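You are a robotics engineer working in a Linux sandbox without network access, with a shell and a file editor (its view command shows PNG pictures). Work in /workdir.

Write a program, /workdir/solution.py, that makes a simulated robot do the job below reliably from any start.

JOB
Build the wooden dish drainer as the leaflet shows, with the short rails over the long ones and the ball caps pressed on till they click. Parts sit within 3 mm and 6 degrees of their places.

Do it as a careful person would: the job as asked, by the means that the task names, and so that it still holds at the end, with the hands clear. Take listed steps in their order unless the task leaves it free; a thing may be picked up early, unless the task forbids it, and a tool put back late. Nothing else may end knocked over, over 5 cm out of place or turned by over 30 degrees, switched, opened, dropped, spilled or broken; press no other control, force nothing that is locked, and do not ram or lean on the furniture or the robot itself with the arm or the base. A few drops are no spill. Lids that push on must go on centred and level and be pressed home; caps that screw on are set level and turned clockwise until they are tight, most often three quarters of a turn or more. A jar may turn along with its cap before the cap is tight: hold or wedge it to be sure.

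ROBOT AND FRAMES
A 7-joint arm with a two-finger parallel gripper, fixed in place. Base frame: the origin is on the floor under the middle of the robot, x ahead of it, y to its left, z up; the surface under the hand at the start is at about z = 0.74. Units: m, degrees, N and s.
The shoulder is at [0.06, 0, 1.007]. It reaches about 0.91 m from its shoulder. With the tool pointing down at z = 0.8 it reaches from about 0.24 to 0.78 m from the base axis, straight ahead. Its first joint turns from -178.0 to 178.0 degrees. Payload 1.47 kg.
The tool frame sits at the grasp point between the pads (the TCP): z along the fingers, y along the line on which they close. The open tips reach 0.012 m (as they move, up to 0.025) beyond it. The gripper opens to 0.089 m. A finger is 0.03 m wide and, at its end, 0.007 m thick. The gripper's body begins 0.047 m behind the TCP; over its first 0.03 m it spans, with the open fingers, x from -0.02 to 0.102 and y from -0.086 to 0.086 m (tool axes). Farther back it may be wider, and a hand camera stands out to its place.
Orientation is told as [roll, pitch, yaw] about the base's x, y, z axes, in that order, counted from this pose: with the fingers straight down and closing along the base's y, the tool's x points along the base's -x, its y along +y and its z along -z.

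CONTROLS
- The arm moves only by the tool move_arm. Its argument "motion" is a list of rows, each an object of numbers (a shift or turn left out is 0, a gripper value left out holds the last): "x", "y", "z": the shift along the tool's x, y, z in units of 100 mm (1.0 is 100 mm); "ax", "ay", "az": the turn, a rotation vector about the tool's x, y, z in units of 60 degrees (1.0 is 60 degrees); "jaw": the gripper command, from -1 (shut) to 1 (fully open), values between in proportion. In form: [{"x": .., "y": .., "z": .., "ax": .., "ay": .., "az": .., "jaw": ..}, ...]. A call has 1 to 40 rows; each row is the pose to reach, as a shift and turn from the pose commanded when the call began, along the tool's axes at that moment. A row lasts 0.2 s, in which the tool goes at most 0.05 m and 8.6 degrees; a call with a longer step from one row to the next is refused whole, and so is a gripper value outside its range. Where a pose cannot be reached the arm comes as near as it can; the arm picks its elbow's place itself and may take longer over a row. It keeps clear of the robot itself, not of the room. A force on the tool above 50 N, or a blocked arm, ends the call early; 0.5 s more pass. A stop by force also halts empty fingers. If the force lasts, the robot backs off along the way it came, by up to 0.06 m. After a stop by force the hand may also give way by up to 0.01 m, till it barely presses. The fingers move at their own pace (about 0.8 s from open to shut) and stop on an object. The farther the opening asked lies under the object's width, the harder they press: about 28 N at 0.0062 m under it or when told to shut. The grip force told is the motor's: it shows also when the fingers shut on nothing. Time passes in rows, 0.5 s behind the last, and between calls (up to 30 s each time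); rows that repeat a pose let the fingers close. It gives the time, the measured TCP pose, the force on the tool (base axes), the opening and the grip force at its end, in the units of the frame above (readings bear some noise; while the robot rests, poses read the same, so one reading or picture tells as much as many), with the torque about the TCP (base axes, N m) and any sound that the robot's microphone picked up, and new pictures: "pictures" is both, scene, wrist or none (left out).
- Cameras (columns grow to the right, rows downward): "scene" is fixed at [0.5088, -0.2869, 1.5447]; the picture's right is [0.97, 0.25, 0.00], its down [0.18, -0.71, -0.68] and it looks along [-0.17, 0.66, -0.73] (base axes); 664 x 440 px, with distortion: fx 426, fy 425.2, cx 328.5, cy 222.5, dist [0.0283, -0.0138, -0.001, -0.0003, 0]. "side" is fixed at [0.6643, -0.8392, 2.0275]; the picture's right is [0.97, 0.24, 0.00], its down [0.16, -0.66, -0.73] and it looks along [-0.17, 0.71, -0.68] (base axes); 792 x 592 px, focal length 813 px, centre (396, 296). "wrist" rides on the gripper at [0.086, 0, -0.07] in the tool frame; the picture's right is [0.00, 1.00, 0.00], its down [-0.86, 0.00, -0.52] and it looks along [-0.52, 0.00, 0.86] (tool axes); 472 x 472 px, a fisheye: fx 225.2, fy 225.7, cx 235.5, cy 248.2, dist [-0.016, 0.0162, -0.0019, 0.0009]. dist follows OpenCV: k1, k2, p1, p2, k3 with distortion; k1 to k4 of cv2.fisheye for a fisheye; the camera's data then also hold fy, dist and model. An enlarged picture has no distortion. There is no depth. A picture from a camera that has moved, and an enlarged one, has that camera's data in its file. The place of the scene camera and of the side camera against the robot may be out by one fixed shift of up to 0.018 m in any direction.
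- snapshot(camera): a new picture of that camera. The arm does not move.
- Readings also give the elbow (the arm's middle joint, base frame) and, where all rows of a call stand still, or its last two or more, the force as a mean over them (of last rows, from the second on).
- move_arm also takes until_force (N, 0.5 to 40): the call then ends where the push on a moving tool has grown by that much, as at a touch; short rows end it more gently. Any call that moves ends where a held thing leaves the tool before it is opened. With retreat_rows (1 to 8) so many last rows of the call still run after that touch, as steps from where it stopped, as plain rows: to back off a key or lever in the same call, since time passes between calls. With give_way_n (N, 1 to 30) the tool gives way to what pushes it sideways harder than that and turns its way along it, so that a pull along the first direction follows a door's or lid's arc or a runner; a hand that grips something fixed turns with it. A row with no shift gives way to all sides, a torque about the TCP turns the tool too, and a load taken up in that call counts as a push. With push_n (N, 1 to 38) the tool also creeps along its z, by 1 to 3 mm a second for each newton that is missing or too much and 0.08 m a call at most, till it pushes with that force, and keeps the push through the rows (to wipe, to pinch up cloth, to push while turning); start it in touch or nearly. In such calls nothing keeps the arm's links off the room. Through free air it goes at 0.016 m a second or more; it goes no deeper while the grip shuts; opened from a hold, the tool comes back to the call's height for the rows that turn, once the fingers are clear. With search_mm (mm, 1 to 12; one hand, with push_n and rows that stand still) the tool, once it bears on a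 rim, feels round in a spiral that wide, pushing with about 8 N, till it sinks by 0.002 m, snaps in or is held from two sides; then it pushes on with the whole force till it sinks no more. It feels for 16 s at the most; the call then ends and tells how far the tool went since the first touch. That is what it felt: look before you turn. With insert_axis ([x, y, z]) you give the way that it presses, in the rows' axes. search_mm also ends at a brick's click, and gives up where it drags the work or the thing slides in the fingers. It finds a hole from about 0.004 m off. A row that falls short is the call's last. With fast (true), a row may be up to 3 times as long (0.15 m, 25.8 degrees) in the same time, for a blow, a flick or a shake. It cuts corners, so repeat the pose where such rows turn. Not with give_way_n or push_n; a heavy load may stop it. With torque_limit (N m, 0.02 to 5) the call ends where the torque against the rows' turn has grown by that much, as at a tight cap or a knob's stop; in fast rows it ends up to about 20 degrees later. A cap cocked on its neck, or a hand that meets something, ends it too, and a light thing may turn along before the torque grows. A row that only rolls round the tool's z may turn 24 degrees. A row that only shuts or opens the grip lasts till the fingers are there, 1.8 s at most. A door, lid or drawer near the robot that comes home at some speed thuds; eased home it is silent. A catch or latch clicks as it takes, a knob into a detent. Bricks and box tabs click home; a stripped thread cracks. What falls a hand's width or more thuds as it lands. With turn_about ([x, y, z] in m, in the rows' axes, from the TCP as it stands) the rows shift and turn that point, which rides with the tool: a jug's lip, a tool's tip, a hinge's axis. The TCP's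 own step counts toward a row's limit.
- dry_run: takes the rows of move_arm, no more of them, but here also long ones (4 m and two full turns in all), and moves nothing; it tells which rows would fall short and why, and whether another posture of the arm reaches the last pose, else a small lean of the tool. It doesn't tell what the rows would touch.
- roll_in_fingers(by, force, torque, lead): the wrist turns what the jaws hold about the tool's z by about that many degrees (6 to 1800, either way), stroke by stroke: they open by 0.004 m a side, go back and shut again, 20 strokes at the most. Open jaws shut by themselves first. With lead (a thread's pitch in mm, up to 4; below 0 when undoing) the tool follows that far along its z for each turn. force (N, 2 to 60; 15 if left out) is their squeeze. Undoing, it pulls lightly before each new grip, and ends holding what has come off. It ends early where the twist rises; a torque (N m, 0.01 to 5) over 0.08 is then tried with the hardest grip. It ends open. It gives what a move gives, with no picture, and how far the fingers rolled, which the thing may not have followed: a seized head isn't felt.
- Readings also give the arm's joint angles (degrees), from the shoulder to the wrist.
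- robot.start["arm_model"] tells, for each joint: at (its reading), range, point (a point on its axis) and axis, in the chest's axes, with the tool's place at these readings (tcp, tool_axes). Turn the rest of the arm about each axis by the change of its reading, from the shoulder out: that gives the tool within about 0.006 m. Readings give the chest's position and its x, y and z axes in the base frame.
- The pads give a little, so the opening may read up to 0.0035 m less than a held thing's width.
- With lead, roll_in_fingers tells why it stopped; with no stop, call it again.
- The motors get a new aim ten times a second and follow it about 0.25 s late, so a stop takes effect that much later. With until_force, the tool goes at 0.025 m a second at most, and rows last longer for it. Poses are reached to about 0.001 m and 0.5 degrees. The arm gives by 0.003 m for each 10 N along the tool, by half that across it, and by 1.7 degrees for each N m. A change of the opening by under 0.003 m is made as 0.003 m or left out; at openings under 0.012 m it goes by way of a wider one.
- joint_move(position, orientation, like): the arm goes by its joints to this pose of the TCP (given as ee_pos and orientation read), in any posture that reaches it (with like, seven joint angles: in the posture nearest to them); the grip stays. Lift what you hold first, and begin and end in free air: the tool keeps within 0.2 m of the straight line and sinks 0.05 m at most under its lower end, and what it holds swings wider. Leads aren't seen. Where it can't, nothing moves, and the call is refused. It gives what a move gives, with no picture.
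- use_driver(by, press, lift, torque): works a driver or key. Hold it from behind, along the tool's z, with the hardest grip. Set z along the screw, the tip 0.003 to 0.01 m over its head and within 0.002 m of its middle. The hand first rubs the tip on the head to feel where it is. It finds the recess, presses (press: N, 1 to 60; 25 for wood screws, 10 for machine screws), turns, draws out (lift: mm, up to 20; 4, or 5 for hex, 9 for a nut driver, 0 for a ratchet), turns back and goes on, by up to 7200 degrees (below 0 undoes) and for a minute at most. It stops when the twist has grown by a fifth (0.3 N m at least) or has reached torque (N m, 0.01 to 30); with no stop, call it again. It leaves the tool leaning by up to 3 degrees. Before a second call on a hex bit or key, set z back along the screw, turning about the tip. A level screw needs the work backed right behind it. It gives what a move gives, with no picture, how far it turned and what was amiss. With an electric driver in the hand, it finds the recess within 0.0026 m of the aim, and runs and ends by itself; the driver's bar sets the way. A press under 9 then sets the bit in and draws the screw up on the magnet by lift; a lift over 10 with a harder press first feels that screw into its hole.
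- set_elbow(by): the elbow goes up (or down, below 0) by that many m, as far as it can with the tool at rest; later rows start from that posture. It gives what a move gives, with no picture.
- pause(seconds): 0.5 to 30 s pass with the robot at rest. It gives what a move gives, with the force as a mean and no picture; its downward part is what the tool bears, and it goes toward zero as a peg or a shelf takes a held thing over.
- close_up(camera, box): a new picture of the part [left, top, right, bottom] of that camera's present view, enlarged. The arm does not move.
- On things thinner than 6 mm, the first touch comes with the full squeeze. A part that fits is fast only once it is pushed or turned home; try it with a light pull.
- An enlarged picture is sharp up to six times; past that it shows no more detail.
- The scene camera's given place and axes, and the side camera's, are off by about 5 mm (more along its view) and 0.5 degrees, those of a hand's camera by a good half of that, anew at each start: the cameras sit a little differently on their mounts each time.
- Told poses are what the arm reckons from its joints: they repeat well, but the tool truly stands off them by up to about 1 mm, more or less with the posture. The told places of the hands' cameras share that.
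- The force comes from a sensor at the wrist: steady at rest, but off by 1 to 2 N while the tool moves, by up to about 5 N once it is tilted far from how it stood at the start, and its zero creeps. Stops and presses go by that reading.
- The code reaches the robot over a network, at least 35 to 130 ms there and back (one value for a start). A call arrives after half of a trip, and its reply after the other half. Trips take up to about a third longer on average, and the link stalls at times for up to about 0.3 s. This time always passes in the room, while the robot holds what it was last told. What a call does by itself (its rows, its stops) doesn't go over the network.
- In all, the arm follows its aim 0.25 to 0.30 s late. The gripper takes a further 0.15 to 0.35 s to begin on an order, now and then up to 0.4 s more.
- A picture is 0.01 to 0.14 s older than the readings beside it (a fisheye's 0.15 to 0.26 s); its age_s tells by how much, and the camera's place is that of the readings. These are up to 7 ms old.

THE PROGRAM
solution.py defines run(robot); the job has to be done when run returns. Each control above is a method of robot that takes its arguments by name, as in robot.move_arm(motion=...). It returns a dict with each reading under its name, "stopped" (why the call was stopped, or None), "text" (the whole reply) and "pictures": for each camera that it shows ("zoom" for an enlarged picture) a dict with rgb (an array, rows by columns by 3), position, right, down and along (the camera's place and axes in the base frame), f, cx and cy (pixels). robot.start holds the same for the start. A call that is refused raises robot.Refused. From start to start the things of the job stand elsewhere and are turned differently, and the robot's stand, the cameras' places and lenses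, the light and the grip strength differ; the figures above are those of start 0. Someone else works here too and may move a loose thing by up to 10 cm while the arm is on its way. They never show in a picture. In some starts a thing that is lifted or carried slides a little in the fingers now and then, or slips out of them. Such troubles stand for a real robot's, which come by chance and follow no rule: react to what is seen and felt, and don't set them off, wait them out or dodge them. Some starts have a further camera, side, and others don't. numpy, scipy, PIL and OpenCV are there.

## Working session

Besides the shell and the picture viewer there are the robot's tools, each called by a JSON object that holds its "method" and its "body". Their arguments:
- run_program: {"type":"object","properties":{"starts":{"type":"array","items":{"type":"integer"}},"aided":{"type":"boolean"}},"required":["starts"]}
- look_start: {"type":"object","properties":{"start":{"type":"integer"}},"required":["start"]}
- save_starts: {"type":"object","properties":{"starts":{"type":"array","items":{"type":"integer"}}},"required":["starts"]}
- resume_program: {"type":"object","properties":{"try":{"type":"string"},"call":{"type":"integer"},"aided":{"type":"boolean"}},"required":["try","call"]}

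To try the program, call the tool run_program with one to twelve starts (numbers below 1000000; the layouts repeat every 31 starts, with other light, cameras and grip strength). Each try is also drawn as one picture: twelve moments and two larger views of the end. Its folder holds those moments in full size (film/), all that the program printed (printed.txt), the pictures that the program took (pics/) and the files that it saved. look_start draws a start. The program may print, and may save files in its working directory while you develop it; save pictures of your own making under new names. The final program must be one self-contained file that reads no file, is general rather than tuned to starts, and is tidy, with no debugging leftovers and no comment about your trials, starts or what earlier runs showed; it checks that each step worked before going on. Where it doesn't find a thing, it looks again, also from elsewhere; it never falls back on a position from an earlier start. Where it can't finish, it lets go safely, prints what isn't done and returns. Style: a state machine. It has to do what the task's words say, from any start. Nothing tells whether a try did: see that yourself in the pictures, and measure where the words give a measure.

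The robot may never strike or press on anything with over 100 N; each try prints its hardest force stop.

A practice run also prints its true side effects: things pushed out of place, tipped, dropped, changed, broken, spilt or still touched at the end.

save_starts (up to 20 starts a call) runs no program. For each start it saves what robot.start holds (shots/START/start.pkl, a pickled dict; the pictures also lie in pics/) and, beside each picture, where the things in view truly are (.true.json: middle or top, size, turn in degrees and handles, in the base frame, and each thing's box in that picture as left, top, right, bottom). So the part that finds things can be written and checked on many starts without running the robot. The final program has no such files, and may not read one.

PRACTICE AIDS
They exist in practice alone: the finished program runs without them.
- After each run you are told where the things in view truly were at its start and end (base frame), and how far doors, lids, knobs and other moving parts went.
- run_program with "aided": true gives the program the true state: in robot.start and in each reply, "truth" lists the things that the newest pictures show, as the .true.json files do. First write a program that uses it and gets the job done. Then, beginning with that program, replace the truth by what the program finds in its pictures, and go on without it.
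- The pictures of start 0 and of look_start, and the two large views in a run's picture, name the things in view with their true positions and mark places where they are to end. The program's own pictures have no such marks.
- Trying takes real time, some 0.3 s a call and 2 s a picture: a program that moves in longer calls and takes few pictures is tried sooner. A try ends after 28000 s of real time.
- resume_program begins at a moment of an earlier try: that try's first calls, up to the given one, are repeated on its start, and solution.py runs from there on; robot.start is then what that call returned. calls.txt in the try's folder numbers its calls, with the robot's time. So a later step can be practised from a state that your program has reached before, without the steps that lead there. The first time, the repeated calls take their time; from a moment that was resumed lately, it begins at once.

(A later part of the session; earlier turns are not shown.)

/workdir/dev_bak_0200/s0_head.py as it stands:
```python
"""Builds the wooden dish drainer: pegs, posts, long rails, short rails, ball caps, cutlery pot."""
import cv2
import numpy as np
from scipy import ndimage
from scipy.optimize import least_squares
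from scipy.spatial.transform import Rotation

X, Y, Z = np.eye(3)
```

```bash
cd /workdir && cat dev/s1_geom.py dev/s2_view.py dev/s3_edges.py
```

```text
# ---------------------------------------------------------------- geometry

def unit(v):
    return v / (np.linalg.norm(v, axis=-1, keepdims=True) + 1e-12)


def wrap(degrees):
    return (degrees + 180.0) % 360.0 - 180.0


def turn(axis, degrees):
    """Rotation matrix (or stack of them) about a unit axis."""
    return Rotation.from_rotvec(np.multiply.outer(degrees, axis), degrees=True).as_matrix()


def bearing(v):
    return np.degrees(np.arctan2(v[..., 1], v[..., 0]))


def level(degrees):
    """Horizontal unit vector with that bearing."""
    a = np.radians(degrees)
    return np.stack([np.cos(a), np.sin(a), np.zeros_like(a)], -1)


def angle_between(a, b):
    return np.degrees(np.arccos(np.clip(np.sum(unit(a) * unit(b), -1), -1, 1)))


def at_height(p, z):
    return np.array([p[0], p[1], z])


def axes_along(axis):
    """A frame with its z along an axis and its y level."""
    side = unit(np.cross(Z, axis) + 1e-7 * Y)
    return np.column_stack([np.cross(side, axis), side, axis])


def tool_axes(heading, lean=0.0):
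    """Tool pointing down, its x along `heading`, the fingers leaning that way by `lean` degrees."""
    return turn(Z, heading) @ np.diag([1.0, -1.0, -1.0]) @ turn(Y, lean)


class Pose:
    """A rigid placement; `a @ b` chains two, `a(points)` maps points."""

    def __init__(self, p=(0, 0, 0), R=None):
        self.p = np.array(p, float)
        self.R = np.eye(3) if R is None else np.array(R, float)

    @staticmethod
    def flat(x, y, z, yaw):
        return Pose((x, y, z), turn(Z, yaw))

    def __call__(self, points):
        return np.asarray(points) @ self.R.T + self.p

    def __matmul__(self, other):
        product = self.R @ other.R
        return Pose(self(other.p), 1.5 * product - 0.5 * product @ product.T @ product)  # stays orthonormal

    def inverse(self):
        return Pose(-self.R.T @ self.p, self.R.T)

    def shifted(self, by):
        return Pose(self.p + by, self.R)

    def nudged(self, step):
        """Moved along its own axes by step[:3] (mm) and turned about them by step[3:] (degrees)."""
        return self @ Pose(step[:3] / 1000, Rotation.from_rotvec(step[3:], degrees=True).as_matrix())

    def gap_to(self, other):
        """Distance and angle to another pose."""
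        angle = Rotation.from_matrix(self.R.T @ other.R).magnitude()
        return np.linalg.norm(self.p - other.p), np.degrees(angle)

    @property
    def yaw(self):
        return bearing(self.R[:, 0])


# ---------------------------------------------------------------- pictures

class View:
    """A picture with its camera. `fix` corrects the camera's told place (see Pose.nudged)."""

    def __init__(self, picture, fix):
        self.rgb = picture["rgb"].astype(np.float32)
        self.height, self.width = self.rgb.shape[:2]
        axes = np.array([picture[k] for k in ("right", "down", "along")]).T
        self.told = Pose(picture["position"], Rotation.from_matrix(axes).as_matrix())
        self.pose = self.told.nudged(fix)
        self.focal = np.array([picture["f"], picture.get("fy", picture["f"])])
        self.centre = np.array([picture["cx"], picture["cy"]])
        self.model = picture.get("model")
        self.dist = picture.get("dist")
        self.screens = []

    @property
    def eye(self):
        return self.pose.p

    def project(self, points):
        q = (np.asarray(points) - self.eye) @ self.pose.R
        xy, depth = q[..., :2], q[..., 2:]
        if self.model == "fisheye":
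            radius = np.linalg.norm(xy, axis=-1, keepdims=True) + 1e-12
            theta = np.minimum(np.arctan2(radius, depth), 1.7)
            xy = xy / radius * theta * np.polyval([*self.dist[::-1], 1], theta ** 2)
        else:
            xy = np.clip(xy / np.maximum(depth, 1e-6), -20, 20)
            if self.model:
                k1, k2, p1, p2, k3 = self.dist
                r2 = np.minimum(np.sum(xy ** 2, -1, keepdims=True), 1.5)
                slant = np.array([p2, p1])
                xy = xy * (np.polyval([k3, k2, k1, 1], r2) + 2 * (xy @ slant)[..., None]) + r2 * slant
        return xy * self.focal + self.centre

    def rays(self, pixels):
        """Unit rays (base frame) through pixels."""
        xy = (np.asarray(pixels, float) - self.centre) / self.focal
        if self.model == "fisheye":
            radius = np.linalg.norm(xy, axis=-1, keepdims=True) + 1e-12
            theta = radius
            for _ in range(5):
                theta = radius / np.polyval([*self.dist[::-1], 1], theta ** 2)
            q = np.concatenate([xy / radius * np.sin(theta), np.cos(theta)], -1)
        else:
            if self.model:
                xy = cv2.undistortPoints(xy.reshape(-1, 1, 2), np.eye(3), np.array(self.dist)).reshape(xy.shape)
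            q = np.concatenate([xy, np.ones_like(xy[..., :1])], -1)
        return unit(q) @ self.pose.R.T

    def on_plane(self, pixels, z):
        rays = self.rays(pixels)
        return self.eye + rays * (z - self.eye[2]) / np.minimum(rays[..., 2:], -1e-6)

    def inside(self, pixels):
        ok = np.all((pixels >= 1) & (pixels <= [self.width - 2, self.height - 2]), -1)
        if self.model == "fisheye":
            ok &= np.linalg.norm((pixels - self.centre) / self.focal, axis=-1) < 1.08
        return ok

    def lookup(self, pixels, image):
        """Values of an image of the picture's size at pixels; NaN outside the picture."""
        count = pixels.size // 2
        rows = np.zeros((count // 1024 + 1, 1024, 2), np.float32)
        rows.reshape(-1, 2)[:count] = pixels.reshape(-1, 2)
        values = cv2.remap(image, rows, None, cv2.INTER_LINEAR).reshape(-1, *image.shape[2:])[:count]
        values = values.reshape(pixels.shape[:-1] + image.shape[2:])
        values[~self.inside(pixels)] = np.nan
        return values

    def sample(self, points):
        return self.lookup(self.project(points), self.rgb)

    def pixel_size(self, point):
        """Width in metres that one pixel covers at a point."""
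        d = np.asarray(point) - self.eye
        slant = 1.0 if self.model == "fisheye" else np.maximum(unit(d) @ self.pose.R[:, 2], 0.2) ** 1.5
        return np.linalg.norm(d, axis=-1) * slant / self.focal[0]

    def hidden(self, points):
        """Which points lie behind something that is known to stand in the way."""
        blocked = np.zeros(points.shape[:-1], bool)
        for box in self.screens:
            blocked |= box.hides(self.eye, points)
        return blocked


# ---------------------------------------------------------------- solids and edge models

class Box:
    """An oriented box, used both as an obstacle and as something that blocks the view."""

    def __init__(self, pose, low, high):
        low, high = np.array(low, float), np.array(high, float)
        self.pose = pose @ Pose((low + high) / 2)
        self.half = np.abs(high - low) / 2

    def moved(self, pose):
        return Box(pose @ self.pose, -self.half, self.half)

    def distance(self, points):
        q = np.abs((points - self.pose.p) @ self.pose.R) - self.half
        return np.linalg.norm(np.maximum(q, 0), axis=-1) + np.minimum(q.max(-1), 0)

    def wires(self, count):
        """Points along the box's twelve edges."""
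        lines = np.array([[(t, a, b) for t in np.linspace(-1, 1, count)] for a in (1, -1) for b in (1, -1)])
        return self.pose(np.vstack([np.roll(lines, k, -1) for k in range(3)]).reshape(-1, 3) * self.half)

    def hides(self, eye, points, slack=0.002):
        start = (eye - self.pose.p) @ self.pose.R
        if np.all(np.abs(start) < self.half):
            return np.zeros(points.shape[:-1], bool)
        way = (points - eye) @ self.pose.R + 1e-12
        a, b = (-self.half - start) / way, (self.half - start) / way
        enter, leave = np.minimum(a, b).max(-1), np.maximum(a, b).min(-1)
        return (enter < leave) & (leave > 0) & (enter < 1 - slack / np.linalg.norm(way, axis=-1))


BRIGHT, DARK, EITHER = 1.0, -1.0, 0.0


def edge_rows(points, tangents, outward, sign):
    """Edge samples as rows: point, tangent, outward direction, and whether the inside is BRIGHT or DARK."""
    points, tangents, outward = np.broadcast_arrays(points, tangents, outward)
    return np.column_stack([points, tangents, outward, np.full(len(points), sign)])


def line_edges(a, b, outward, sign, spacing):
    a, b = np.array(a, float), np.array(b, float)
    count = max(2, int(np.linalg.norm(b - a) / spacing))
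    return edge_rows(a + np.outer((np.arange(count) + 0.5) / count, b - a), unit(b - a), outward, sign)


def arc_edges(centre, radius, sign, count=16, middle=0.0, span=360.0):
    angles = middle + span * ((np.arange(count) + 0.5) / count - 0.5)
    return edge_rows(np.array(centre) + radius * level(angles), level(angles + 90), level(angles), sign)


def rectangle_edges(length, width, z, sign, spacing, corner=0.002):
    a, b = length / 2, width / 2
    sides = [line_edges((corner - a, s * b, z), (a - corner, s * b, z), s * Y, sign, spacing) for s in (1, -1)]
    ends = [line_edges((s * a, corner - b, z), (s * a, b - corner, z), s * X, sign, spacing) for s in (1, -1)]
    return np.vstack(sides + ends)


def place_edges(edges, pose):
    return np.column_stack([pose(edges[:, :3]), edges[:, 3:6] @ pose.R.T, edges[:, 6:9] @ pose.R.T, edges[:, 9]])


class Profile:
    """A turned shape: (radius, z) corners in mm, from the middle of its foot round to the axis again.

    `creases` are the corners whose circles also show where they are not part of the outline.
    """

    def __init__(self, corners, creases):
        self.corners = np.array(corners, float) / 1000
        self.creases = creases
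        self.steps = np.diff(self.corners, axis=0)
        self.normals = unit(self.steps[:, ::-1] * [1, -1])
        self.radius, self.height = self.corners.max(0)
        self.solid = np.zeros((500, 140), np.uint8)
        cv2.fillPoly(self.solid, [np.round(self.corners * 4000 + [0, 4]).astype(np.int32)], 1)
        self.solid = cv2.erode(self.solid, np.ones((3, 3)))

    def edges(self, eye):
        """The edges that show from `eye`, given in the shape's own frame."""
        facing, away = bearing(eye), np.hypot(eye[0], eye[1]) + 1e-9
        rows = [self._circle(i, eye) for i in range(1, len(self.corners) - 1)]
        for (radius, z), step, (out, up) in zip(self.corners, self.steps, self.normals):
            cosine = (radius * out - (eye[2] - z) * up) / (away * out) if out > 0.05 else 2.0
            if abs(cosine) < 1 and np.hypot(*step) > 0.003:
                for side in level(facing + np.array([-1, 1]) * np.degrees(np.arccos(cosine))):
                    start = radius * side + z * Z
                    rows.append(line_edges(start, start + step[0] * side + step[1] * Z, side, EITHER, 0.003))
        edges = np.vstack(rows)
        probes = edges[:, :3] + np.geomspace(0.001, 0.08, 24)[:, None, None] * unit(eye - edges[:, :3])
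        cells = np.round(np.array([probes[..., 2] * 4000 + 4, np.hypot(probes[..., 0], probes[..., 1]) * 4000]))
        return edges[~ndimage.map_coordinates(self.solid, cells, order=0).any(0)]

    def _circle(self, i, eye):
        radius, z = self.corners[i]
        edges = arc_edges(z * Z, radius, EITHER, int(np.clip(3000 * radius, 24, 60)))
        sight = unit(eye - edges[:, :3])
        flat = np.column_stack([np.sum(sight * edges[:, 6:9], 1), sight[:, 2]])
        shown = np.sum(flat @ self.normals[i - 1:i + 1].T > 0, 1)
        clear = np.linalg.norm(np.cross(sight, edges[:, 3:6]), axis=1) > 0.3
        return edges[clear & ((shown == 1) | ((shown == 2) & (i in self.creases)))]


# ---------------------------------------------------------------- finding and fitting

def ground_grid(centre, half, z, step):
    """Points of a level square, rows along y and columns along x."""
    ticks = np.arange(-half, half + step / 2, step)
    x, y = np.meshgrid(centre[0] + ticks, centre[1] + ticks)
    return np.stack([x, y, np.full_like(x, z)], -1)


def slope_map(views, grid, tint):
    """Direction of the brightness slope over a level grid, its strength saturating at 1 in each view."""
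    total, weight = 0, 0
    for view in views:
        grey = np.log(view.sample(grid) @ tint + 12)
        grey[view.hidden(grid)] = np.nan
        slope = np.nan_to_num(np.dstack(np.gradient(grey)[::-1])).astype(np.float32)
        slope = cv2.GaussianBlur(slope, (0, 0), 0.7)
        trust = (np.isfinite(grey) / view.pixel_size(grid) ** 2)[..., None]
        total = total + trust * slope / (np.linalg.norm(slope, axis=-1, keepdims=True) + 0.04)
        weight = weight + trust
    return cv2.GaussianBlur((total / (weight + 1e-9)).astype(np.float32), (0, 0), 0.6)


def search_flat(views, edges, z, centre, half, yaws, step=0.0025, count=1, tint=(0, 0.5, 0.5)):
    """The best placements (score, pose) of a model of level edges within `half` of `centre`."""
    size = int(np.linalg.norm(edges[:, :2], axis=1).max() / step) + 2
    scores = 0
    for height in np.unique(edges[:, 2]):
        grid = ground_grid(centre, half + size * step, z + height, step)
        slope, layer = slope_map(views, grid, np.array(tint, np.float32)), []
        for yaw in yaws:
            turned = place_edges(edges[edges[:, 2] == height], Pose(R=turn(Z, yaw)))
            cells = np.round(turned[:, :2] / step).astype(int) + size
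            pattern = np.zeros((2 * size + 1, 2 * size + 1, 2), np.float32)
            np.add.at(pattern, (cells[:, 1], cells[:, 0]), -turned[:, 9:] * turned[:, 6:8] / len(edges))
            layer.append(cv2.matchTemplate(slope, pattern, cv2.TM_CCORR))
        scores = scores + np.array(layer)
    best, which = np.max(scores, 0), np.argmax(scores, 0)
    found = []
    for _ in range(count):
        row, col = np.unravel_index(np.argmax(best), best.shape)
        x, y, _ = grid[row + size, col + size]
        found.append((float(best[row, col]), Pose.flat(x, y, z, yaws[which[row, col]])))
        cv2.circle(best, (int(col), int(row)), int(0.02 / step), -1.0, -1)
    return found


def observe_edges(view, edges, reach):
    """Looks across each placed edge sample for the nearest strong edge in the picture.

    Returns which samples are in sight, which of those showed an edge, and where the edges were seen.
    """
    points, tangents = edges[:, :3], edges[:, 3:6]
    across = unit(np.cross(tangents, points - view.eye))
    across *= np.sign(np.sum(across * edges[:, 6:9], -1, keepdims=True) + 1e-9)
    pixel = view.pixel_size(points)
    step = np.maximum(pixel * 0.6, reach / 14)
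    ticks = np.arange(-18, 19)
    probes = points[:, None] + (step[:, None] * ticks)[..., None] * across[:, None]
    slide = (np.maximum(pixel, 0.0002)[:, None] * tangents)[:, None]
    profile = np.mean([view.sample(probes + k * slide) for k in (-1, 0, 1)], 0)
    in_sight = ~np.isnan(profile[:, 12:-12]).any((1, 2)) & ~view.hidden(points)
    profile = np.where(np.isnan(profile), np.nan_to_num(profile[:, 18:19]), profile)
    slope = ndimage.gaussian_filter1d(profile, 1.5, axis=1, order=1)
    slope /= ndimage.gaussian_filter1d(profile, 8, axis=1) + 20
    strength = np.where(edges[:, 9:] == EITHER, np.sqrt(np.mean(slope ** 2, -1)), -edges[:, 9:] * slope.mean(-1))
    offsets = np.abs(ticks) * step[:, None] / np.maximum(reach, 2 * pixel)[:, None]
    peaks = (strength >= np.roll(strength, 1, 1)) & (strength > np.roll(strength, -1, 1)) & (offsets <= 1)
    merit = np.where(peaks, np.sqrt(np.maximum(strength, 0)) * (1 - 0.5 * offsets ** 2), 0)
    k = np.clip(np.argmax(merit, 1), 1, len(ticks) - 2)
    rows = np.arange(len(edges))
    before, top, after = (strength[rows, k + d] for d in (-1, 0, 1))
    shift = ticks[k] + np.clip((before - after) / (2 * (before - 2 * top + after) - 1e-9), -0.5, 0.5)
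    seen = in_sight & (merit[rows, k] > 0) & (top > 0.009)
    return in_sight, seen, points + (shift * step)[:, None] * across


def edge_errors(eye, rays, edges):
    """How far each ray passes from its edge, in mm."""
    return np.sum(unit(np.cross(edges[:, 3:6], rays)) * (edges[:, :3] - eye), -1) * 1000


class Fit:
    """Fits an edge model to pictures.

    `model(eye)` gives the edges in the thing's frame; `spread` is how far (mm, degrees) the pose may be off
    along and about the axes of `frame` (by default its own), with 0 for what is known.
    """

    def __init__(self, model, pose, views, spread, reaches, frame=None):
        spread = np.array(spread, float)
        free = spread > 0
        frame = pose if frame is None else frame
        mount = frame.inverse() @ pose
        change = np.zeros(6)

        def posed(values):
            change[free] = values
            return frame.nudged(change) @ mount

        def errors(values):
            guess = posed(values)
            return np.concatenate([edge_errors(view.eye, rays, place_edges(edges, guess)) / noise
                                   for view, edges, rays, noise in self.sightings])

        values = np.zeros(free.sum())
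        for reach in reaches:
            self.pose = posed(values)
            self.in_sight = self._observe(model, views, reach)
            for _ in range(4):
                now = errors(values)
                slopes = np.array([errors(values + 0.01 * d) - now for d in np.eye(len(values))]).T / 0.01
                weights = 1 / (1 + (now / 1.5) ** 2) / 4
                stiffness = slopes.T @ (slopes * weights[:, None]) + np.diag(spread[free] ** -2.0)
                values = values - np.linalg.solve(stiffness, slopes.T @ (weights * now) + values / spread[free] ** 2)
        self.pose = posed(values)
        self.change = change
        self.doubt = np.zeros(6)
        self.doubt[free] = np.sqrt(np.diag(np.linalg.inv(stiffness)))
        self.support = int(np.sum(np.abs(errors(values)) < 2))
        self.share = self.support / max(self.in_sight, 12)

    def _observe(self, model, views, reach):
        self.sightings, total = [], 0
        for view in views:
            edges = model(self.pose.inverse()(view.eye))
            in_sight, seen, points = observe_edges(view, place_edges(edges, self.pose), reach)
            noise = 1000 * np.maximum(view.pixel_size(points[seen]) * 0.3, max(reach / 8, 0.00012))
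            self.sightings.append((view, edges[seen], unit(points[seen] - view.eye), noise))
            total += in_sight.sum()
        return total
```

```bash
cd /workdir && cat dev/s0_head.py dev/s4_arm.py && sed -n 1,230p dev/s5_things.py
```

```text
"""Builds the wooden dish drainer: pegs, posts, long rails, short rails, ball caps, cutlery pot."""
from collections import namedtuple

import cv2
import numpy as np
from scipy import ndimage
from scipy.optimize import least_squares
from scipy.spatial.transform import Rotation

X, Y, Z = np.eye(3)


# ---------------------------------------------------------------- the arm

UPPER_ARM, FOREARM, FOREARM_KINK, WRIST_OFFSET, HAND_LENGTH = 0.2977, 0.3512, 12.75, 0.076, 0.247
FULL_GAP = 0.0889
POINTING_DOWN = np.diag([-1.0, 1.0, -1.0])


def tip_reach(gap):
    """How far the finger tips stand beyond the TCP at an opening."""
    return np.sqrt(0.055 ** 2 - (gap / 2 - 0.009) ** 2) - 0.030


def hand_boxes(gap):
    """The hand's solids in the tool frame, fingers first."""
    tip, inner, here = tip_reach(gap), gap / 2, Pose()
    boxes = []
    for s in (1, -1):
        boxes += [Box(here, (-0.016, s * inner, tip - 0.011), (0.016, s * (inner + 0.0075), tip)),
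                  Box(here, (-0.016, s * inner, tip - 0.038), (0.016, s * (inner + 0.015), tip - 0.010))]
    for s in (1, -1):
        boxes += [Box(here, (-0.018, s * (inner + 0.004), tip - 0.055), (0.018, s * (inner + 0.026), tip - 0.036)),
                  Box(here, (-0.016, s * (inner + 0.004), -0.085), (0.016, s * (0.056 + gap / 3), tip - 0.052))]
    return boxes + [Box(here, (-0.021, -0.052, -0.080), (0.021, 0.052, -0.046)),
                    Box(here, (-0.038, -0.052, -0.170), (0.038, 0.052, -0.080)),
                    Box(here, (-0.064, -0.020, -0.120), (-0.030, 0.020, -0.076)),
                    Box(here, (0.068, -0.020, -0.105), (0.110, 0.020, -0.046)),
                    Box(here, (0.030, -0.010, -0.135), (0.090, 0.010, -0.085))]


def skin(boxes, spacing=0.011):
    """Points spread over the surfaces of boxes."""
    points = []
    for box in boxes:
        ticks = [np.linspace(-h, h, max(2, int(np.ceil(2 * h / spacing)) + 1)) for h in box.half]
        grid = np.stack(np.meshgrid(*ticks), -1).reshape(-1, 3)
        points.append(box.pose(grid[np.any(np.isclose(np.abs(grid), box.half), 1)]))
    return np.vstack(points)


class Posture:
    """How the arm stands, with its elbow up, for a tool pose."""

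    def __init__(self, shoulder, pose):
        axis = pose.R[:, 2]
        self.flange = pose.p - HAND_LENGTH * axis
        forearm = unit((self.flange - shoulder) * [1, 1, 0])
        for _ in range(6):
            offset = unit(forearm - (forearm @ axis) * axis)
            self.wrist = self.flange - WRIST_OFFSET * offset
            way = self.wrist - shoulder
            self.span = np.linalg.norm(way)
            out = unit(way * [1, 1, 0])
            cosine = (UPPER_ARM ** 2 + self.span ** 2 - FOREARM ** 2) / (2 * UPPER_ARM * self.span)
            rise = np.arcsin(way[2] / self.span) + np.arccos(np.clip(cosine, -1, 1))
            self.elbow = shoulder + UPPER_ARM * (np.cos(rise) * out + np.sin(rise) * Z)
            dip = np.arctan2((self.wrist - self.elbow)[2], (self.wrist - self.elbow) @ out) - np.radians(FOREARM_KINK)
            forearm = np.cos(dip) * out + np.sin(dip) * Z
        self.bend = np.degrees(np.arccos(forearm @ axis))
        self.swivel = np.degrees(np.arccos(np.clip(np.cross(axis, offset) @ np.cross(out, Z), -1, 1)))
        self.roll = np.degrees(np.arctan2(-offset @ pose.R[:, 1], offset @ pose.R[:, 0]))

    @property
    def easy(self):
        """Within reach and well away from the joints' limits and the wrist's dead point."""
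        return 0.19 < self.span < 0.636 and 18 < self.bend < 150 and self.swivel < 85 and abs(self.roll) < 155

    @property
    def possible(self):
        """Good enough to pass through."""
        return 0.17 < self.span < 0.642 and 10 < self.bend < 160 and self.swivel < 100 and abs(self.roll) < 168

    def spine(self):
        """Points along the middle of the wrist and forearm."""
        return np.vstack([np.linspace(self.flange, self.wrist, 3), np.linspace(self.wrist, self.elbow, 6)])


class Arm:
    """Moves the tool in the base frame and keeps the latest readings."""

    def __init__(self, robot):
        self.robot = robot
        self.shoulder = np.array(robot.start["chest position"]) + robot.start["arm_model"]["point"][1]
        self.jaw, self.clicked = 1.0, False
        self.read(robot.start)
        self.aim = self.pose

    def read(self, reply):
        turned = Rotation.from_euler("xyz", reply["orientation"], degrees=True).as_matrix()
        self.pose = Pose(reply["ee_pos"], turned @ POINTING_DOWN)
        self.force = np.array(reply.get("mean force", reply["wrist_force"]))
        self.torque = np.array(reply["wrist_torque"])
        self.gap = reply["finger_gap"]
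        self.joints = np.array(reply["joint angles"])
        self.clicked |= any(sound in str(reply.get("heard")) for sound in ("snap", "click"))
        self.reply = reply

    def posture(self, pose):
        return Posture(self.shoulder, pose)

    def polar(self, pose):
        """A pose as bearing, radius, height, lean (two) and twist, all told from the shoulder's axis."""
        out = pose.p - self.shoulder
        local = turn(Z, -bearing(out)) @ pose.R
        lean = unit(np.cross(-Z, local[:, 2])) * angle_between(-Z, local[:, 2])
        twist = bearing(Rotation.from_rotvec(-lean, degrees=True).apply(local[:, 0]))
        return np.array([bearing(out), np.hypot(out[0], out[1]), pose.p[2], lean[0], lean[1], twist])

    def from_polar(self, polar):
        heading, radius, z, lean_x, lean_y, twist = polar
        lean = Rotation.from_rotvec([lean_x, lean_y, 0], degrees=True).as_matrix()
        return Pose(at_height(self.shoulder + radius * level(heading), z), turn(Z, heading) @ lean @ tool_axes(twist))

    def run(self, poses, **options):
        """Sends poses as rows. Returns why the arm stopped early, or None."""
        for first in range(0, len(poses), 40):
            batch, back = poses[first:first + 40], self.aim.inverse()
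            rows = []
            for pose in batch:
                step = back @ pose
                values = np.r_[step.p * 10, Rotation.from_matrix(step.R).as_rotvec(degrees=True) / 60]
                rows.append(dict(zip(("x", "y", "z", "ax", "ay", "az"), values.tolist()), jaw=self.jaw))
            self.read(self.robot.move_arm(motion=rows, **options))
            stopped = self.reply["stopped"]
            if stopped and "on the row's line" in stopped:
                way = unit(batch[-1].p - self.aim.p)
                self.aim = Pose(self.aim.p + way * (way @ (self.pose.p - self.aim.p)), batch[-1].R)
            elif stopped or "push_n" in options or "give_way_n" in options:
                self.aim = self.pose
            else:
                self.aim = batch[-1]
            if stopped:
                return stopped
        return None

    def resync(self):
        """At rest in free air: draws the reckoned aim to within the joints' play of the measured pose."""
        shift, swing = self.aim.p - self.pose.p, Rotation.from_matrix(self.pose.R.T @ self.aim.R).as_rotvec(True)
        self.aim = self.pose.nudged(np.r_[0, 0, 0, swing.clip(-0.15, 0.15)]).shifted(shift.clip(-0.0004, 0.0004))

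    def line(self, goal, step=0.02, rest=0, **options):
        """A straight move in rows of at most `step`, then `rest` rows standing still."""
        distance, angle = self.aim.gap_to(goal)
        count = int(max(1, np.ceil(distance / step), np.ceil(angle / 5)))
        swing = Rotation.from_matrix(self.aim.R.T @ goal.R).as_rotvec()
        poses = [Pose(self.aim.p + t * (goal.p - self.aim.p), self.aim.R @ Rotation.from_rotvec(t * swing).as_matrix())
                 for t in np.arange(1, count + 1) / count]
        return self.run(poses + [goal] * rest, **options)

    def press(self, force, rows, **options):
        """Bears straight down with a steady force."""
        return self.run([self.aim] * rows, push_n=force, insert_axis=(-self.aim.R[2]).tolist(), **options)

    def ease(self, idle):
        """Backs off till the force is back at `idle`, its reading in free air."""
        for _ in range(4):
            load = self.force - idle
            if np.linalg.norm(load) < 1.5:
                break
            self.line(self.aim.shifted(load * [0.00015, 0.00015, 0.0005]), 0.005, rest=2)
        self.resync()

    def set_gap(self, gap):
        self.jaw = float(np.clip(2 * gap / FULL_GAP - 1, -1, 1))

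    def grip(self, gap):
        """Opens or shuts the fingers at rest."""
        self.set_gap(gap)
        self.run([self.aim] * 3)

    def wait(self, seconds):
        self.read(self.robot.pause(seconds=seconds))

    def raise_elbow(self):
        """Undoes the sideways drift of the elbow."""
        if abs(wrap(self.joints[2])) > 20:
            self.read(self.robot.set_elbow(by=0.1))
            self.resync()

    def jump(self, goal):
        """Goes to a pose by the joints, into the elbow-up posture."""
        angles = Rotation.from_matrix(goal.R @ POINTING_DOWN).as_euler("xyz", degrees=True)
        heading, *_, twist = self.polar(goal)
        self.read(self.robot.joint_move(position=goal.p.tolist(), orientation=angles.tolist(),
                                        like=[float(heading), -15, 0, 115, 0, 65, float(-twist)]))
        self.aim = self.pose if self.reply["stopped"] else goal


# ---------------------------------------------------------------- the kit (metres)

TABLE = 0.74
BOARD_TOP, TRAY_TOP = TABLE + 0.024, TABLE + 0.012
HOLE_DEPTH, BLOCK_HEIGHT, TENON = 0.018, 0.018, 0.016
HERE = Pose()

PEG_HOLES = [(x, y) for y in (0.04, -0.04) for x in (-0.088, -0.044, 0.0)]
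CORNER_HOLES = [(x, y) for y in (0.102, -0.102) for x in (-0.132, 0.132)]
RECESS, RECESS_RADIUS = (0.072, 0.0), 0.0303
TRAY_PEGS = [(x, y) for y in (-0.018, 0.042) for x in (-0.07, 0.0, 0.07)]
TRAY_POSTS = [(x, 0.122) for x in (-0.087, -0.029, 0.029, 0.087)]
TRAY_POT = (0.0, -0.1, 0.0)

BOARD_EDGES = np.vstack([rectangle_edges(0.3, 0.24, 0, BRIGHT, 0.01), arc_edges((*RECESS, 0), RECESS_RADIUS, DARK, 32)]
                        + [arc_edges((x, y, 0), 0.0072, DARK, 16) for x, y in PEG_HOLES + CORNER_HOLES])
TRAY_EDGES = rectangle_edges(0.236, 0.324, 0, DARK, 0.01, corner=0.016)
LEAFLET_TOP = np.array([0, 0.15, 0.26])
LEAFLET_EDGES = np.vstack([line_edges(-0.21 * X, 0.21 * X, -Y, BRIGHT, 0.012)]
                          + [edge_rows(np.outer(np.repeat([0.1, 0.3, 0.5, 0.7], 3), LEAFLET_TOP) + 0.21 * s * X,
                                       unit(LEAFLET_TOP), s * X, BRIGHT) for s in (1, -1)])


def round_boxes(radius, low, high):
    """Boxes that together fill an upright cylinder."""
    if radius < 0.008:
        return [Box(HERE, (-radius, -radius, low), (radius, radius, high))]
    return [Box(Pose.flat(0, 0, 0, yaw), (-radius, -0.41 * radius, low), (radius, 0.41 * radius, high))
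            for yaw in (0, 45, 90, 135)]


def overshoot_marks(axis, across, half_length, radius):
    """Marks just past both ends of a long thing, where its outline must not run on."""
    return np.array([[*(end * (half_length + beyond) * axis + side * radius * across), *axis, -0.025]
                     for end in (1, -1) for side in (1, -1) for beyond in (0.011, 0.023)])


class Grasp:
    """The tool's pose in a part's frame: the point `contact` lies `depth` from the tips and `aside` along the pads."""

    def __init__(self, width, contact, lean, depth, aside=0.0, cost=0.0, cant=0.0):
        self.tool = Pose(contact, tool_axes(0, lean) @ turn(X, cant)) @ Pose((-aside, 0, depth - tip_reach(width)))
        self.width, self.cost = width, cost


class Kind:
    """What all parts of one sort share.

    `grasps` serve to seat a part and `shifts` to set it down elsewhere; `spins` leave its shape unchanged;
    `spine` holds distances from its middle along its `axis`, and its radii there.
    """

    is_round = True
    is_green = is_reversible = False

    def usable(self, grasps):
        """Those grasps in which the part touches the fingers alone, and only where it is held."""
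        body = skin(self.boxes)
        return [grasp for grasp in grasps
                if all(box.distance(grasp.tool.inverse()(body)).min() > (-0.001 if i < 4 else 0.003)
                       for i, box in enumerate(hand_boxes(grasp.width)))]

    def sag(self, axes):
        """How far each station of the spine reaches below the part's middle."""
        along, radii = self.spine
        return radii * np.sqrt(np.clip(1 - axes[..., 2:] ** 2, 0, 1)) - along * axes[..., 2:]

    def resting_height(self, relief, middles, axes):
        """The lowest that the middle can lie, for many placements."""
        stations = middles[:, None] + self.spine[0][:, None] * axes[:, None]
        return np.max(relief.ground(stations) + self.sag(axes), 1)


class Turned(Kind):
    """A turned part; its frame is at its foot, with z along it. `sections` (radius, from z, to z) enclose it."""

    axis = Z

    def __init__(self, name, profile, sections, mark_count):
        self.name, self.edges, self.height, self.length = name, profile.edges, profile.height, profile.height
        self.width = 2 * profile.radius
        self.opening = min(self.width + 0.018, FULL_GAP)
        self.middle = self.height / 2 * Z
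        self.boxes = [box for section in sections for box in round_boxes(*np.array(section) / 1000)]
        self.spins = [Pose(R=turn(Z, angle)) for angle in range(0, 360, 15)]
        stations = np.vstack([np.linspace(a, b, 2 + int(abs(b[1] - a[1]) / 0.015))[1:]
                              for a, b in zip(profile.corners, profile.corners[1:])])
        self.spine = stations[:, 1] - self.height / 2, stations[:, 0]
        sketches = [profile.edges(self.middle + 0.22 * turn(Y, angle) @ Z) for angle in range(2, 180, 4)]
        usual = np.mean([len(edges) for edges in sketches])
        self.marks = np.array([np.column_stack([edges[np.linspace(0, len(edges) - 1, mark_count).astype(int), :6],
                                                np.full(mark_count, len(edges) / usual / mark_count)])
                               for edges in sketches])
        self.marks[..., :3] -= self.middle

    def pose_at(self, middle, axis):
        return Pose(middle, axes_along(axis)) @ Pose(-self.middle)

    def outline(self, middles, axes, eye):
        """Points, tangents and weights of the edges that show from `eye`, for many placements."""
        side = unit(np.cross(axes, eye - middles))
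        frames = np.stack([np.cross(side, axes), side, axes], 1)
        marks = self.marks[np.minimum(angle_between(axes, eye - middles) // 4, 44).astype(int)]
        return middles[:, None] + marks[..., :3] @ frames, marks[..., 3:6] @ frames, marks[..., 6]


class Rod(Turned):
    """A long turned part that is held `hold` above its foot."""

    def __init__(self, name, profile, sections, hold, leans, is_reversible=False, is_green=False):
        super().__init__(name, profile, sections, 26)
        self.is_green, self.is_reversible = is_green, is_reversible
        if is_reversible:
            self.spins += [Pose(self.height * Z, turn(X, 180)) @ spin for spin in self.spins]
        beyond = overshoot_marks(Z, Y, self.height / 2, sections[0][0] / 1000)
        self.marks = np.concatenate([self.marks, np.broadcast_to(beyond, (len(self.marks), *beyond.shape))], 1)
        self.grasps = [Grasp(self.width, hold * Z, lean, 0.014, cost=abs(lean) / 30) for lean in leans]
        _, low, high = np.array(max(sections)) / 1000
        holds = [(self.width, z, abs(hold - z) * 80) for z in hold + 0.016 * np.arange(-5, 2)
                 if low - 0.002 < z < high + 0.002]
        if len(sections) > 1:
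            holds += [(sections[-1][0] / 500, self.height - inset, 30) for inset in (0.004, 0.01)]
        self.shifts = self.usable(Grasp(width, z * Z, lean, depth, aside, cost + abs(aside) * 200)
                                  for width, z, cost in holds for lean, depth, aside in self.slants(profile.radius))

    @staticmethod
    def slants(radius):
        """(lean, depth, aside) that keep the fingers' corners off the ground when the rod lies flat."""
        found = [(lean, 0.012, 0.0) for lean in (0, 20, 40, -20)]
        for lean in (-90, -75, -55, -45, -35, -30, 55, 65, 70, 75, 80, 90):
            tip = np.radians(90 - abs(lean))
            for room in (min(radius - 0.0017, 0.02), 0.004):
                depth = min(0.014, max(0.003, room / 2), room) if tip else min(room, 0.014)
                overhang = np.clip((room - depth * np.cos(tip)) / (np.sin(tip) + 1e-9), 0, 0.016) if tip else 0.016
                found.append((lean, depth, np.sign(lean) * (0.016 - overhang)))
        return found

    @staticmethod
    def likely_axes(rng, count):
        """Directions in which a dropped rod tends to lie."""
        draw = rng.random(count)
        rise = np.select([draw < 0.1, draw < 0.55, draw < 0.85], [89.9, 0, rng.normal(0, 12, count)],
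                         rng.uniform(-80, 80, count))
        return unit(level(rng.uniform(0, 360, count)) + np.tan(np.radians(rise))[:, None] * Z)

    @staticmethod
    def unrest(tilt):
        """The cost of setting a rod down at a tilt, for the sake of what remains to do."""
        return 0.0 if tilt < 1 else 70.0 if abs(tilt - 90) < 1 else np.inf


class Cap(Turned):
    """A ball with a flat and a hole. Its `scoops` take it from above in a tight place, however it is turned."""

    is_green = True

    def __init__(self):
        dome = [(13 * np.cos(a), 12.3 + 13 * np.sin(a)) for a in np.radians(range(0, 91, 15))]
        profile = Profile([(0, 12), (4.7, 12), (4.7, 0), (9, 0), (12.2, 5)] + dome, (2, 3, 5))
        super().__init__("ball cap", profile, [(13, 0, 25.3)], 64)
        self.grasps = [Grasp(self.width, self.middle, lean, depth, aside - lean * 0.00012,
                             abs(lean) / 25 + abs(aside) * 200 + (0.008 - depth) * 500)
                       for lean in (0, 10, 20, 30, 40, -10) for depth in (0.008, 0.005) for aside in (0, 0.007, -0.007)]
        self.shifts = [Grasp(self.width, self.middle, lean, 0.005, aside, (aside * 200 + 0.4) ** 2)
                       for lean in range(-180, 180, 5) for aside in (-0.011, -0.007, -0.003, 0.002, 0.007, 0.011)]
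        self.scoops = [Grasp(self.width, self.middle, lean, 0.003, aside, 20 + abs(aside) * 400, cant)
                       for lean in range(-30, 41, 10) for aside in np.linspace(-0.012, 0.012, 7)
                       for cant in (0, 12, -12, 24, -24)]
        self.presses = [Grasp(self.width, self.middle, lean, -self.width / 2) for lean in (0, 10, 20, 30)]

    @staticmethod
    def likely_axes(rng, count):
        return unit(np.where(rng.random((count, 1)) < 0.05, Z + 0.001 * X, rng.normal(size=(count, 3))))

    @staticmethod
    def unrest(tilt):
        """Up to a small tilt a cap drops onto its flat; above that it has to be turned again."""
        return tilt / 4 if tilt < 16 else 20 + tilt / 2


class Rail(Kind):
    """A flat bar with a hole at each end; its frame is under its middle, with x along it."""

    axis = X
    spins = [HERE, Pose(R=turn(Z, 180))]
    is_round, is_reversible = False, True
    width, height, opening = 0.024, 0.010, 0.042

    def __init__(self, name, length):
        self.name, self.length = name, length
        self.middle = self.height / 2 * Z
        self.boxes = [Box(HERE, (-length / 2, -0.012, 0), (length / 2, 0.012, self.height))]
        self.spine = np.linspace(-0.5, 0.5, 31) * length, self.height / 2
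        self.holes = [s * (length / 2 - 0.014) for s in (1, -1)]
        self.top_edges = self._face(self.height, 0.005, 24)
        face = self._face(self.height / 2, 0.03, 4)[:, :6]
        self.marks = np.vstack([np.column_stack([face, np.full(len(face), 1 / len(face))]),
                                overshoot_marks(X, Y, length / 2, 0.012)])
        self.grasps = [Grasp(self.width, (x, 0, 0.005), lean, depth, -0.0002 * lean,
                             abs(x - 0.03) * 20 + abs(lean) / 30 + (0.008 - depth) * 600)
                       for x in (-0.04, 0.0, 0.03, 0.045) for lean in (0, 10, 20, 30, -10) for depth in (0.008, 0.003)]
        self.shifts = [Grasp(self.width, (x, 0, 0.005), lean, 0.003, -0.0003 * lean, abs(x) * 40 + abs(lean) / 30)
                       for x in np.linspace(-0.4, 0.4, 9) * length for lean in (0, 15, 30, -15)]

    def _face(self, z, spacing, count):
        return np.vstack([rectangle_edges(self.length, self.width, z, BRIGHT, spacing)]
                         + [arc_edges((x, 0, z), 0.005, DARK, count) for x in self.holes])

    def edges(self, eye):
        return self.top_edges

    def pose_at(self, middle, axis):
        return Pose(middle, axes_along(axis) @ turn(Y, -90)) @ Pose(-self.middle)

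    def outline(self, middles, axes, eye):
        side = unit(np.cross(Z, axes))
        frames = np.stack([axes, side, np.cross(axes, side)], 1)
        return middles[:, None] + self.marks[:, :3] @ frames, self.marks[:, 3:6] @ frames, self.marks[:, 6]

    @staticmethod
    def likely_axes(rng, count):
        slope = rng.normal(0, 0.2, (count, 1)) * (rng.random((count, 1)) < 0.6)
        return unit(level(rng.uniform(0, 360, count)) + slope * Z)

    @staticmethod
    def unrest(tilt):
        return 0.0 if tilt < 1 else np.inf
```

```bash
cd /workdir && sed -n 231,470p dev/s5_things.py
```

```text
PEG = Rod("peg", Profile([(0, 0), (4.5, 0), (6, 1.5), (6, 108.5), (4.5, 110), (0, 110)], (4,)),
          [(6, 0, 110)], 0.094, (0, 10, 20, 30, -10), is_reversible=True)
POST = Rod("post", Profile([(0, 0), (4.5, 0), (6, 1.5), (6, 16), (10, 16), (10, 62), (4.5, 62), (4.5, 91.5), (3, 93),
                            (0, 93)], (5, 8)),
           [(6, 0, 16), (10, 16, 62), (4.5, 62, 93)], 0.047, (0, 10, 20, 30, 40, -10))
POT = Rod("cutlery pot", Profile([(0, 0), (29.5, 0), (29.5, 110), (27, 110), (27, 3), (0, 3)], (2, 3)),
          [(29.5, 0, 110)], 0.096, (0, 10, -10), is_green=True)
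CAP = Cap()
LONG_RAIL, SHORT_RAIL = Rail("long rail", 0.292), Rail("short rail", 0.232)

TRAY_RODS = [(PEG, Pose((x, y, 0))) for x, y in TRAY_PEGS] + [(POST, Pose((x, y, 0.002))) for x, y in TRAY_POSTS]
TRAY_RAILS = [(kind, Pose.flat(x, 0, 0.01, 90))
              for kind, x in zip((LONG_RAIL, SHORT_RAIL) * 2, (-0.084, -0.028, 0.028, 0.084))]


class Seat:
    """A part's place in the board's frame, and how far above it the part first meets its hole or pin."""

    def __init__(self, kind, pose, entry):
        self.kind, self.pose, self.entry = kind, pose, entry


SEATS = ([Seat(PEG, Pose((x, y, -HOLE_DEPTH)), HOLE_DEPTH) for x, y in PEG_HOLES]
         + [Seat(POST, Pose((x, y, -TENON)), TENON) for x, y in CORNER_HOLES]
         + [Seat(LONG_RAIL, Pose((0, y, 0.046)), 0.031) for y in (0.102, -0.102)]
         + [Seat(SHORT_RAIL, Pose.flat(x, 0, 0.056, 90), 0.021) for x in (-0.132, 0.132)]
         + [Seat(CAP, Pose((x, y, 0.066)), 0.011) for x, y in CORNER_HOLES]
         + [Seat(POT, Pose((*RECESS, -HOLE_DEPTH)), HOLE_DEPTH)])


class Base:
    """The board or a tray. Its frame is on its top face; `spots` are places on it where a part can be set down."""

    def __init__(self, name, top, extents, spots):
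        self.name, self.top, self.spots = name, top, np.array(spots)
        self.shape = [Box(HERE, low, high) for low, high in extents]
        self.pose = None

    def boxes(self):
        return [box.moved(self.pose) for box in self.shape] if self.pose else []


KNOWN, ROUGH, LOST = "known", "roughly known", "lost"


class Part:
    """One piece of the kit: where it is believed to be, how well that is known, and its seat once it is in."""

    def __init__(self, kind, pose, base=None, status=KNOWN):
        self.kind, self.pose, self.base, self.status = kind, pose, base, status
        self.seat = None
        self.is_pressed = False

    @property
    def middle(self):
        return self.pose(self.kind.middle)

    @property
    def tilt(self):
        return angle_between(self.pose.R[:, 2], Z)

    def ends(self):
        """Groups of points on it that are worth a close view."""
        if self.kind.is_round:
            return [self.pose([(0, 0, 0), self.kind.height * Z])]
        return [self.pose([(x, 0, 0), (0.7 * x, 0, 0)]) for x in self.kind.holes]

    def boxes(self):
        if self.status == LOST:
            return [Box(Pose(at_height(self.middle, TABLE)), (-0.1, -0.1, 0), (0.1, 0.1, 0.03 + self.kind.height))]
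        return [box.moved(self.pose) for box in self.kind.boxes]


class World:
    """What is known about the things on the table."""

    def __init__(self):
        plate = ((-0.118, -0.162, -0.012), (0.118, 0.162, 0))
        self.board = Base("board", BOARD_TOP, [((-0.15, -0.12, -0.024), (0.15, 0.12, 0))],
                          [(x, y, 0) for x in (-0.066, 0.03, 0.085) for y in (-0.07, 0.07)])
        self.peg_tray = Base("peg tray", TRAY_TOP, [plate, ((-0.088, -0.036, 0), (0.088, 0.060, BLOCK_HEIGHT)),
                                                    ((-0.105, 0.105, 0), (0.105, 0.139, BLOCK_HEIGHT))],
                             [(x, -0.085, 0) for x in (-0.07, 0, 0.07)]
                             + [(x, 0.012, BLOCK_HEIGHT) for x in (-0.035, 0.035)])
        self.rail_tray = Base("rail tray", TRAY_TOP,
                              [plate] + [((-0.107, y - 0.005, 0), (0.107, y + 0.005, 0.01)) for y in (0.07, -0.07)],
                              [(x, y, 0) for x in (-0.07, 0, 0.07) for y in (-0.115, 0, 0.115)])
        self.bases = [self.board, self.peg_tray, self.rail_tray]
        self.leaflet = None
        self.parts = []

    def stock(self):
        """Lists the parts that come on the trays."""
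        for base, kit in ((self.peg_tray, TRAY_RODS), (self.rail_tray, TRAY_RAILS)):
            self.parts += [Part(kind, base.pose @ pose, base) for kind, pose in kit]

    def empty_seats(self):
        return [seat for seat in SEATS if all(part.seat is not seat for part in self.parts)]

    def seat_under(self, part):
        """The empty seat in which a part is found to sit, or None."""
        kind = part.kind
        for seat in self.empty_seats():
            pose = self.board.pose @ seat.pose
            swing = angle_between(pose.R @ kind.axis, part.pose.R @ kind.axis)
            if (seat.kind is kind and np.linalg.norm(pose(kind.middle) - part.middle) < 0.0025
                    and min(swing, 180 - swing if kind.is_reversible else swing) < 5):
                return seat
        return None

    def edges(self, base):
        """The level edges by which a base, with what it still carries, is recognised."""
        if base is self.board:
            return np.vstack([BOARD_EDGES] + [place_edges(part.kind.top_edges, part.seat.pose)
                                              for part in self.parts if part.seat and not part.kind.is_round])
        kit = TRAY_RODS if base is self.peg_tray else TRAY_RAILS
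        rows = [TRAY_EDGES]
        for kind, pose in kit:
            there = not self.parts or any(part.base is base and part.pose.gap_to(base.pose @ pose)[0] < 0.01
                                          for part in self.parts)
            if there and kind.is_round:
                radius, z = (0.006, 0.110) if kind is PEG else (0.010, 0.062)
                rows.append(arc_edges(pose(z * Z), radius, BRIGHT, 10))
            elif there:
                rows.append(place_edges(kind.top_edges[::2], pose))
            elif kind.is_round:
                rows.append(arc_edges(at_height(pose.p, BLOCK_HEIGHT), 0.0072, DARK, 10))
        return np.vstack(rows)

    def low_solids(self):
        return [box for base in self.bases for box in base.boxes()]

    def leaflet_solids(self):
        return [Box(self.leaflet, (-0.215, 0.15 * t - 0.004, 0), (0.215, 0.17, 0.26 * t + 0.026))
                for t in np.arange(0, 1, 0.1) if self.leaflet]

    def solids(self, *left_out):
        parts = [box for part in self.parts if part not in left_out for box in part.boxes()]
        return self.low_solids() + self.leaflet_solids() + parts

    def decoys(self, *left_out):
        """The known things that show green."""
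        parts = [part for part in self.parts if part.kind.is_green and part not in left_out]
        return self.leaflet_solids() + [box for part in parts for box in part.boxes()]

    def recess(self):
        """The middle of the floor of the pot's recess."""
        return self.board.pose((*RECESS, -HOLE_DEPTH)) if self.board.pose else None

    def floor(self):
        """The relief of the bare table, board and trays."""
        return Relief(self.low_solids(), self.recess())

    def relief(self, *left_out):
        return Relief(self.solids(*left_out), self.recess())

    def clearance(self, points, *left_out):
        """How far points are from the table and the things on it, also under overhangs."""
        board, *others = self.solids(*left_out)
        local = points - self.recess()
        hollow = np.minimum(RECESS_RADIUS - np.linalg.norm(local[..., :2], axis=-1), local[..., 2])
        centre = points.reshape(-1, 3).mean(0)
        near = np.linalg.norm(points - centre, axis=-1).max() + 0.03
        return np.min([points[..., 2] - TABLE, np.maximum(board.distance(points), hollow)]
                      + [box.distance(points) for box in others if box.distance(centre) < near], 0)

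    def outlying(self, point):
        """How far a point is from the board and the trays, where the table is sure to be."""
        return min(box.distance(point) for box in self.low_solids())

    def sockets(self, kind, centre, radius):
        """The poses, within `radius` of `centre`, in which a part would sit in a hole or on pins."""
        poses = [self.board.pose @ seat.pose for seat in self.empty_seats() if seat.kind is kind]
        if kind in (PEG, POST):
            mouths = np.vstack([self.cups(), self.board.pose([(x, y, 0) for x, y in PEG_HOLES + CORNER_HOLES])])
            poses = [Pose(mouth - (HOLE_DEPTH if kind is PEG else TENON) * Z) for mouth in mouths]
            poses = [pose for pose in poses if all(np.linalg.norm(part.pose.p - pose.p) > 0.005 or part.status != KNOWN
                                                   for part in self.parts)]
        return [pose for pose in poses if np.linalg.norm((pose(kind.middle) - centre)[:2]) < radius]

    def cups(self):
        """The mouths of the holes in the peg tray's blocks; they cradle a ball."""
        return self.peg_tray.pose([(x, y, BLOCK_HEIGHT) for x, y in TRAY_PEGS + TRAY_POSTS])

    def move(self, base, pose):
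        """Takes a new pose for a base; what it carries goes along."""
        for part in self.parts:
            if part.base is base:
                part.pose = pose @ base.pose.inverse() @ part.pose
        base.pose = pose


class Relief:
    """A height map of the obstacles, widened by several margins. All approaches are from straight above."""

    CELL, CELLS = 0.002, 1100
    MARGINS = (0.0, 0.002, 0.006, 0.012, 0.024)

    def __init__(self, boxes, recess):
        top = np.full((self.CELLS, self.CELLS), TABLE, np.float32)
        for corners in sorted((piece.wires(2) for box in boxes for piece in self._pieces(box)),
                              key=lambda corners: corners[:, 2].max()):
            cv2.fillConvexPoly(top, cv2.convexHull(self.cells(corners)), float(corners[:, 2].max()))
        if recess is not None:
            ticks = (np.arange(self.CELLS) - self.CELLS / 2) * self.CELL
            inside = np.hypot(ticks - recess[0], ticks[:, None] - recess[1]) < RECESS_RADIUS + 0.001
            top[inside & (top < BOARD_TOP + 0.001)] = recess[2]
        sizes = [2 * round(margin / self.CELL) + 1 for margin in self.MARGINS]
        self.maps = [cv2.dilate(top, cv2.getStructuringElement(cv2.MORPH_ELLIPSE, (n, n))) for n in sizes]

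    @staticmethod
    def _pieces(box):
        """A sloping box cut into short lengths, so that its low end does not count as high."""
        longest = np.eye(3)[np.argmax(box.half)]
        count = 8 if 0.05 < abs(box.pose.R[2] @ longest) < 0.95 else 1
        half = box.half * (1 - longest + longest / count)
        return [Box(box.pose @ Pose((2 * k + 1 - count) * half * longest), -half, half) for k in range(count)]

    def cells(self, points):
        return np.clip(np.round(points[..., :2] / self.CELL + self.CELLS / 2), 0, self.CELLS - 1).astype(np.int32)

    def ground(self, points, grade=0):
        cells = self.cells(points)
        return self.maps[grade][cells[..., 1], cells[..., 0]]

    def headroom(self, points, grade=-1):
        return np.min(points[:, 2] - self.ground(points, grade))

    def grade(self, points):
        """How many of the margins the points keep."""
        return sum(self.headroom(points, grade) > 0.0008 for grade in range(len(self.MARGINS)))
```

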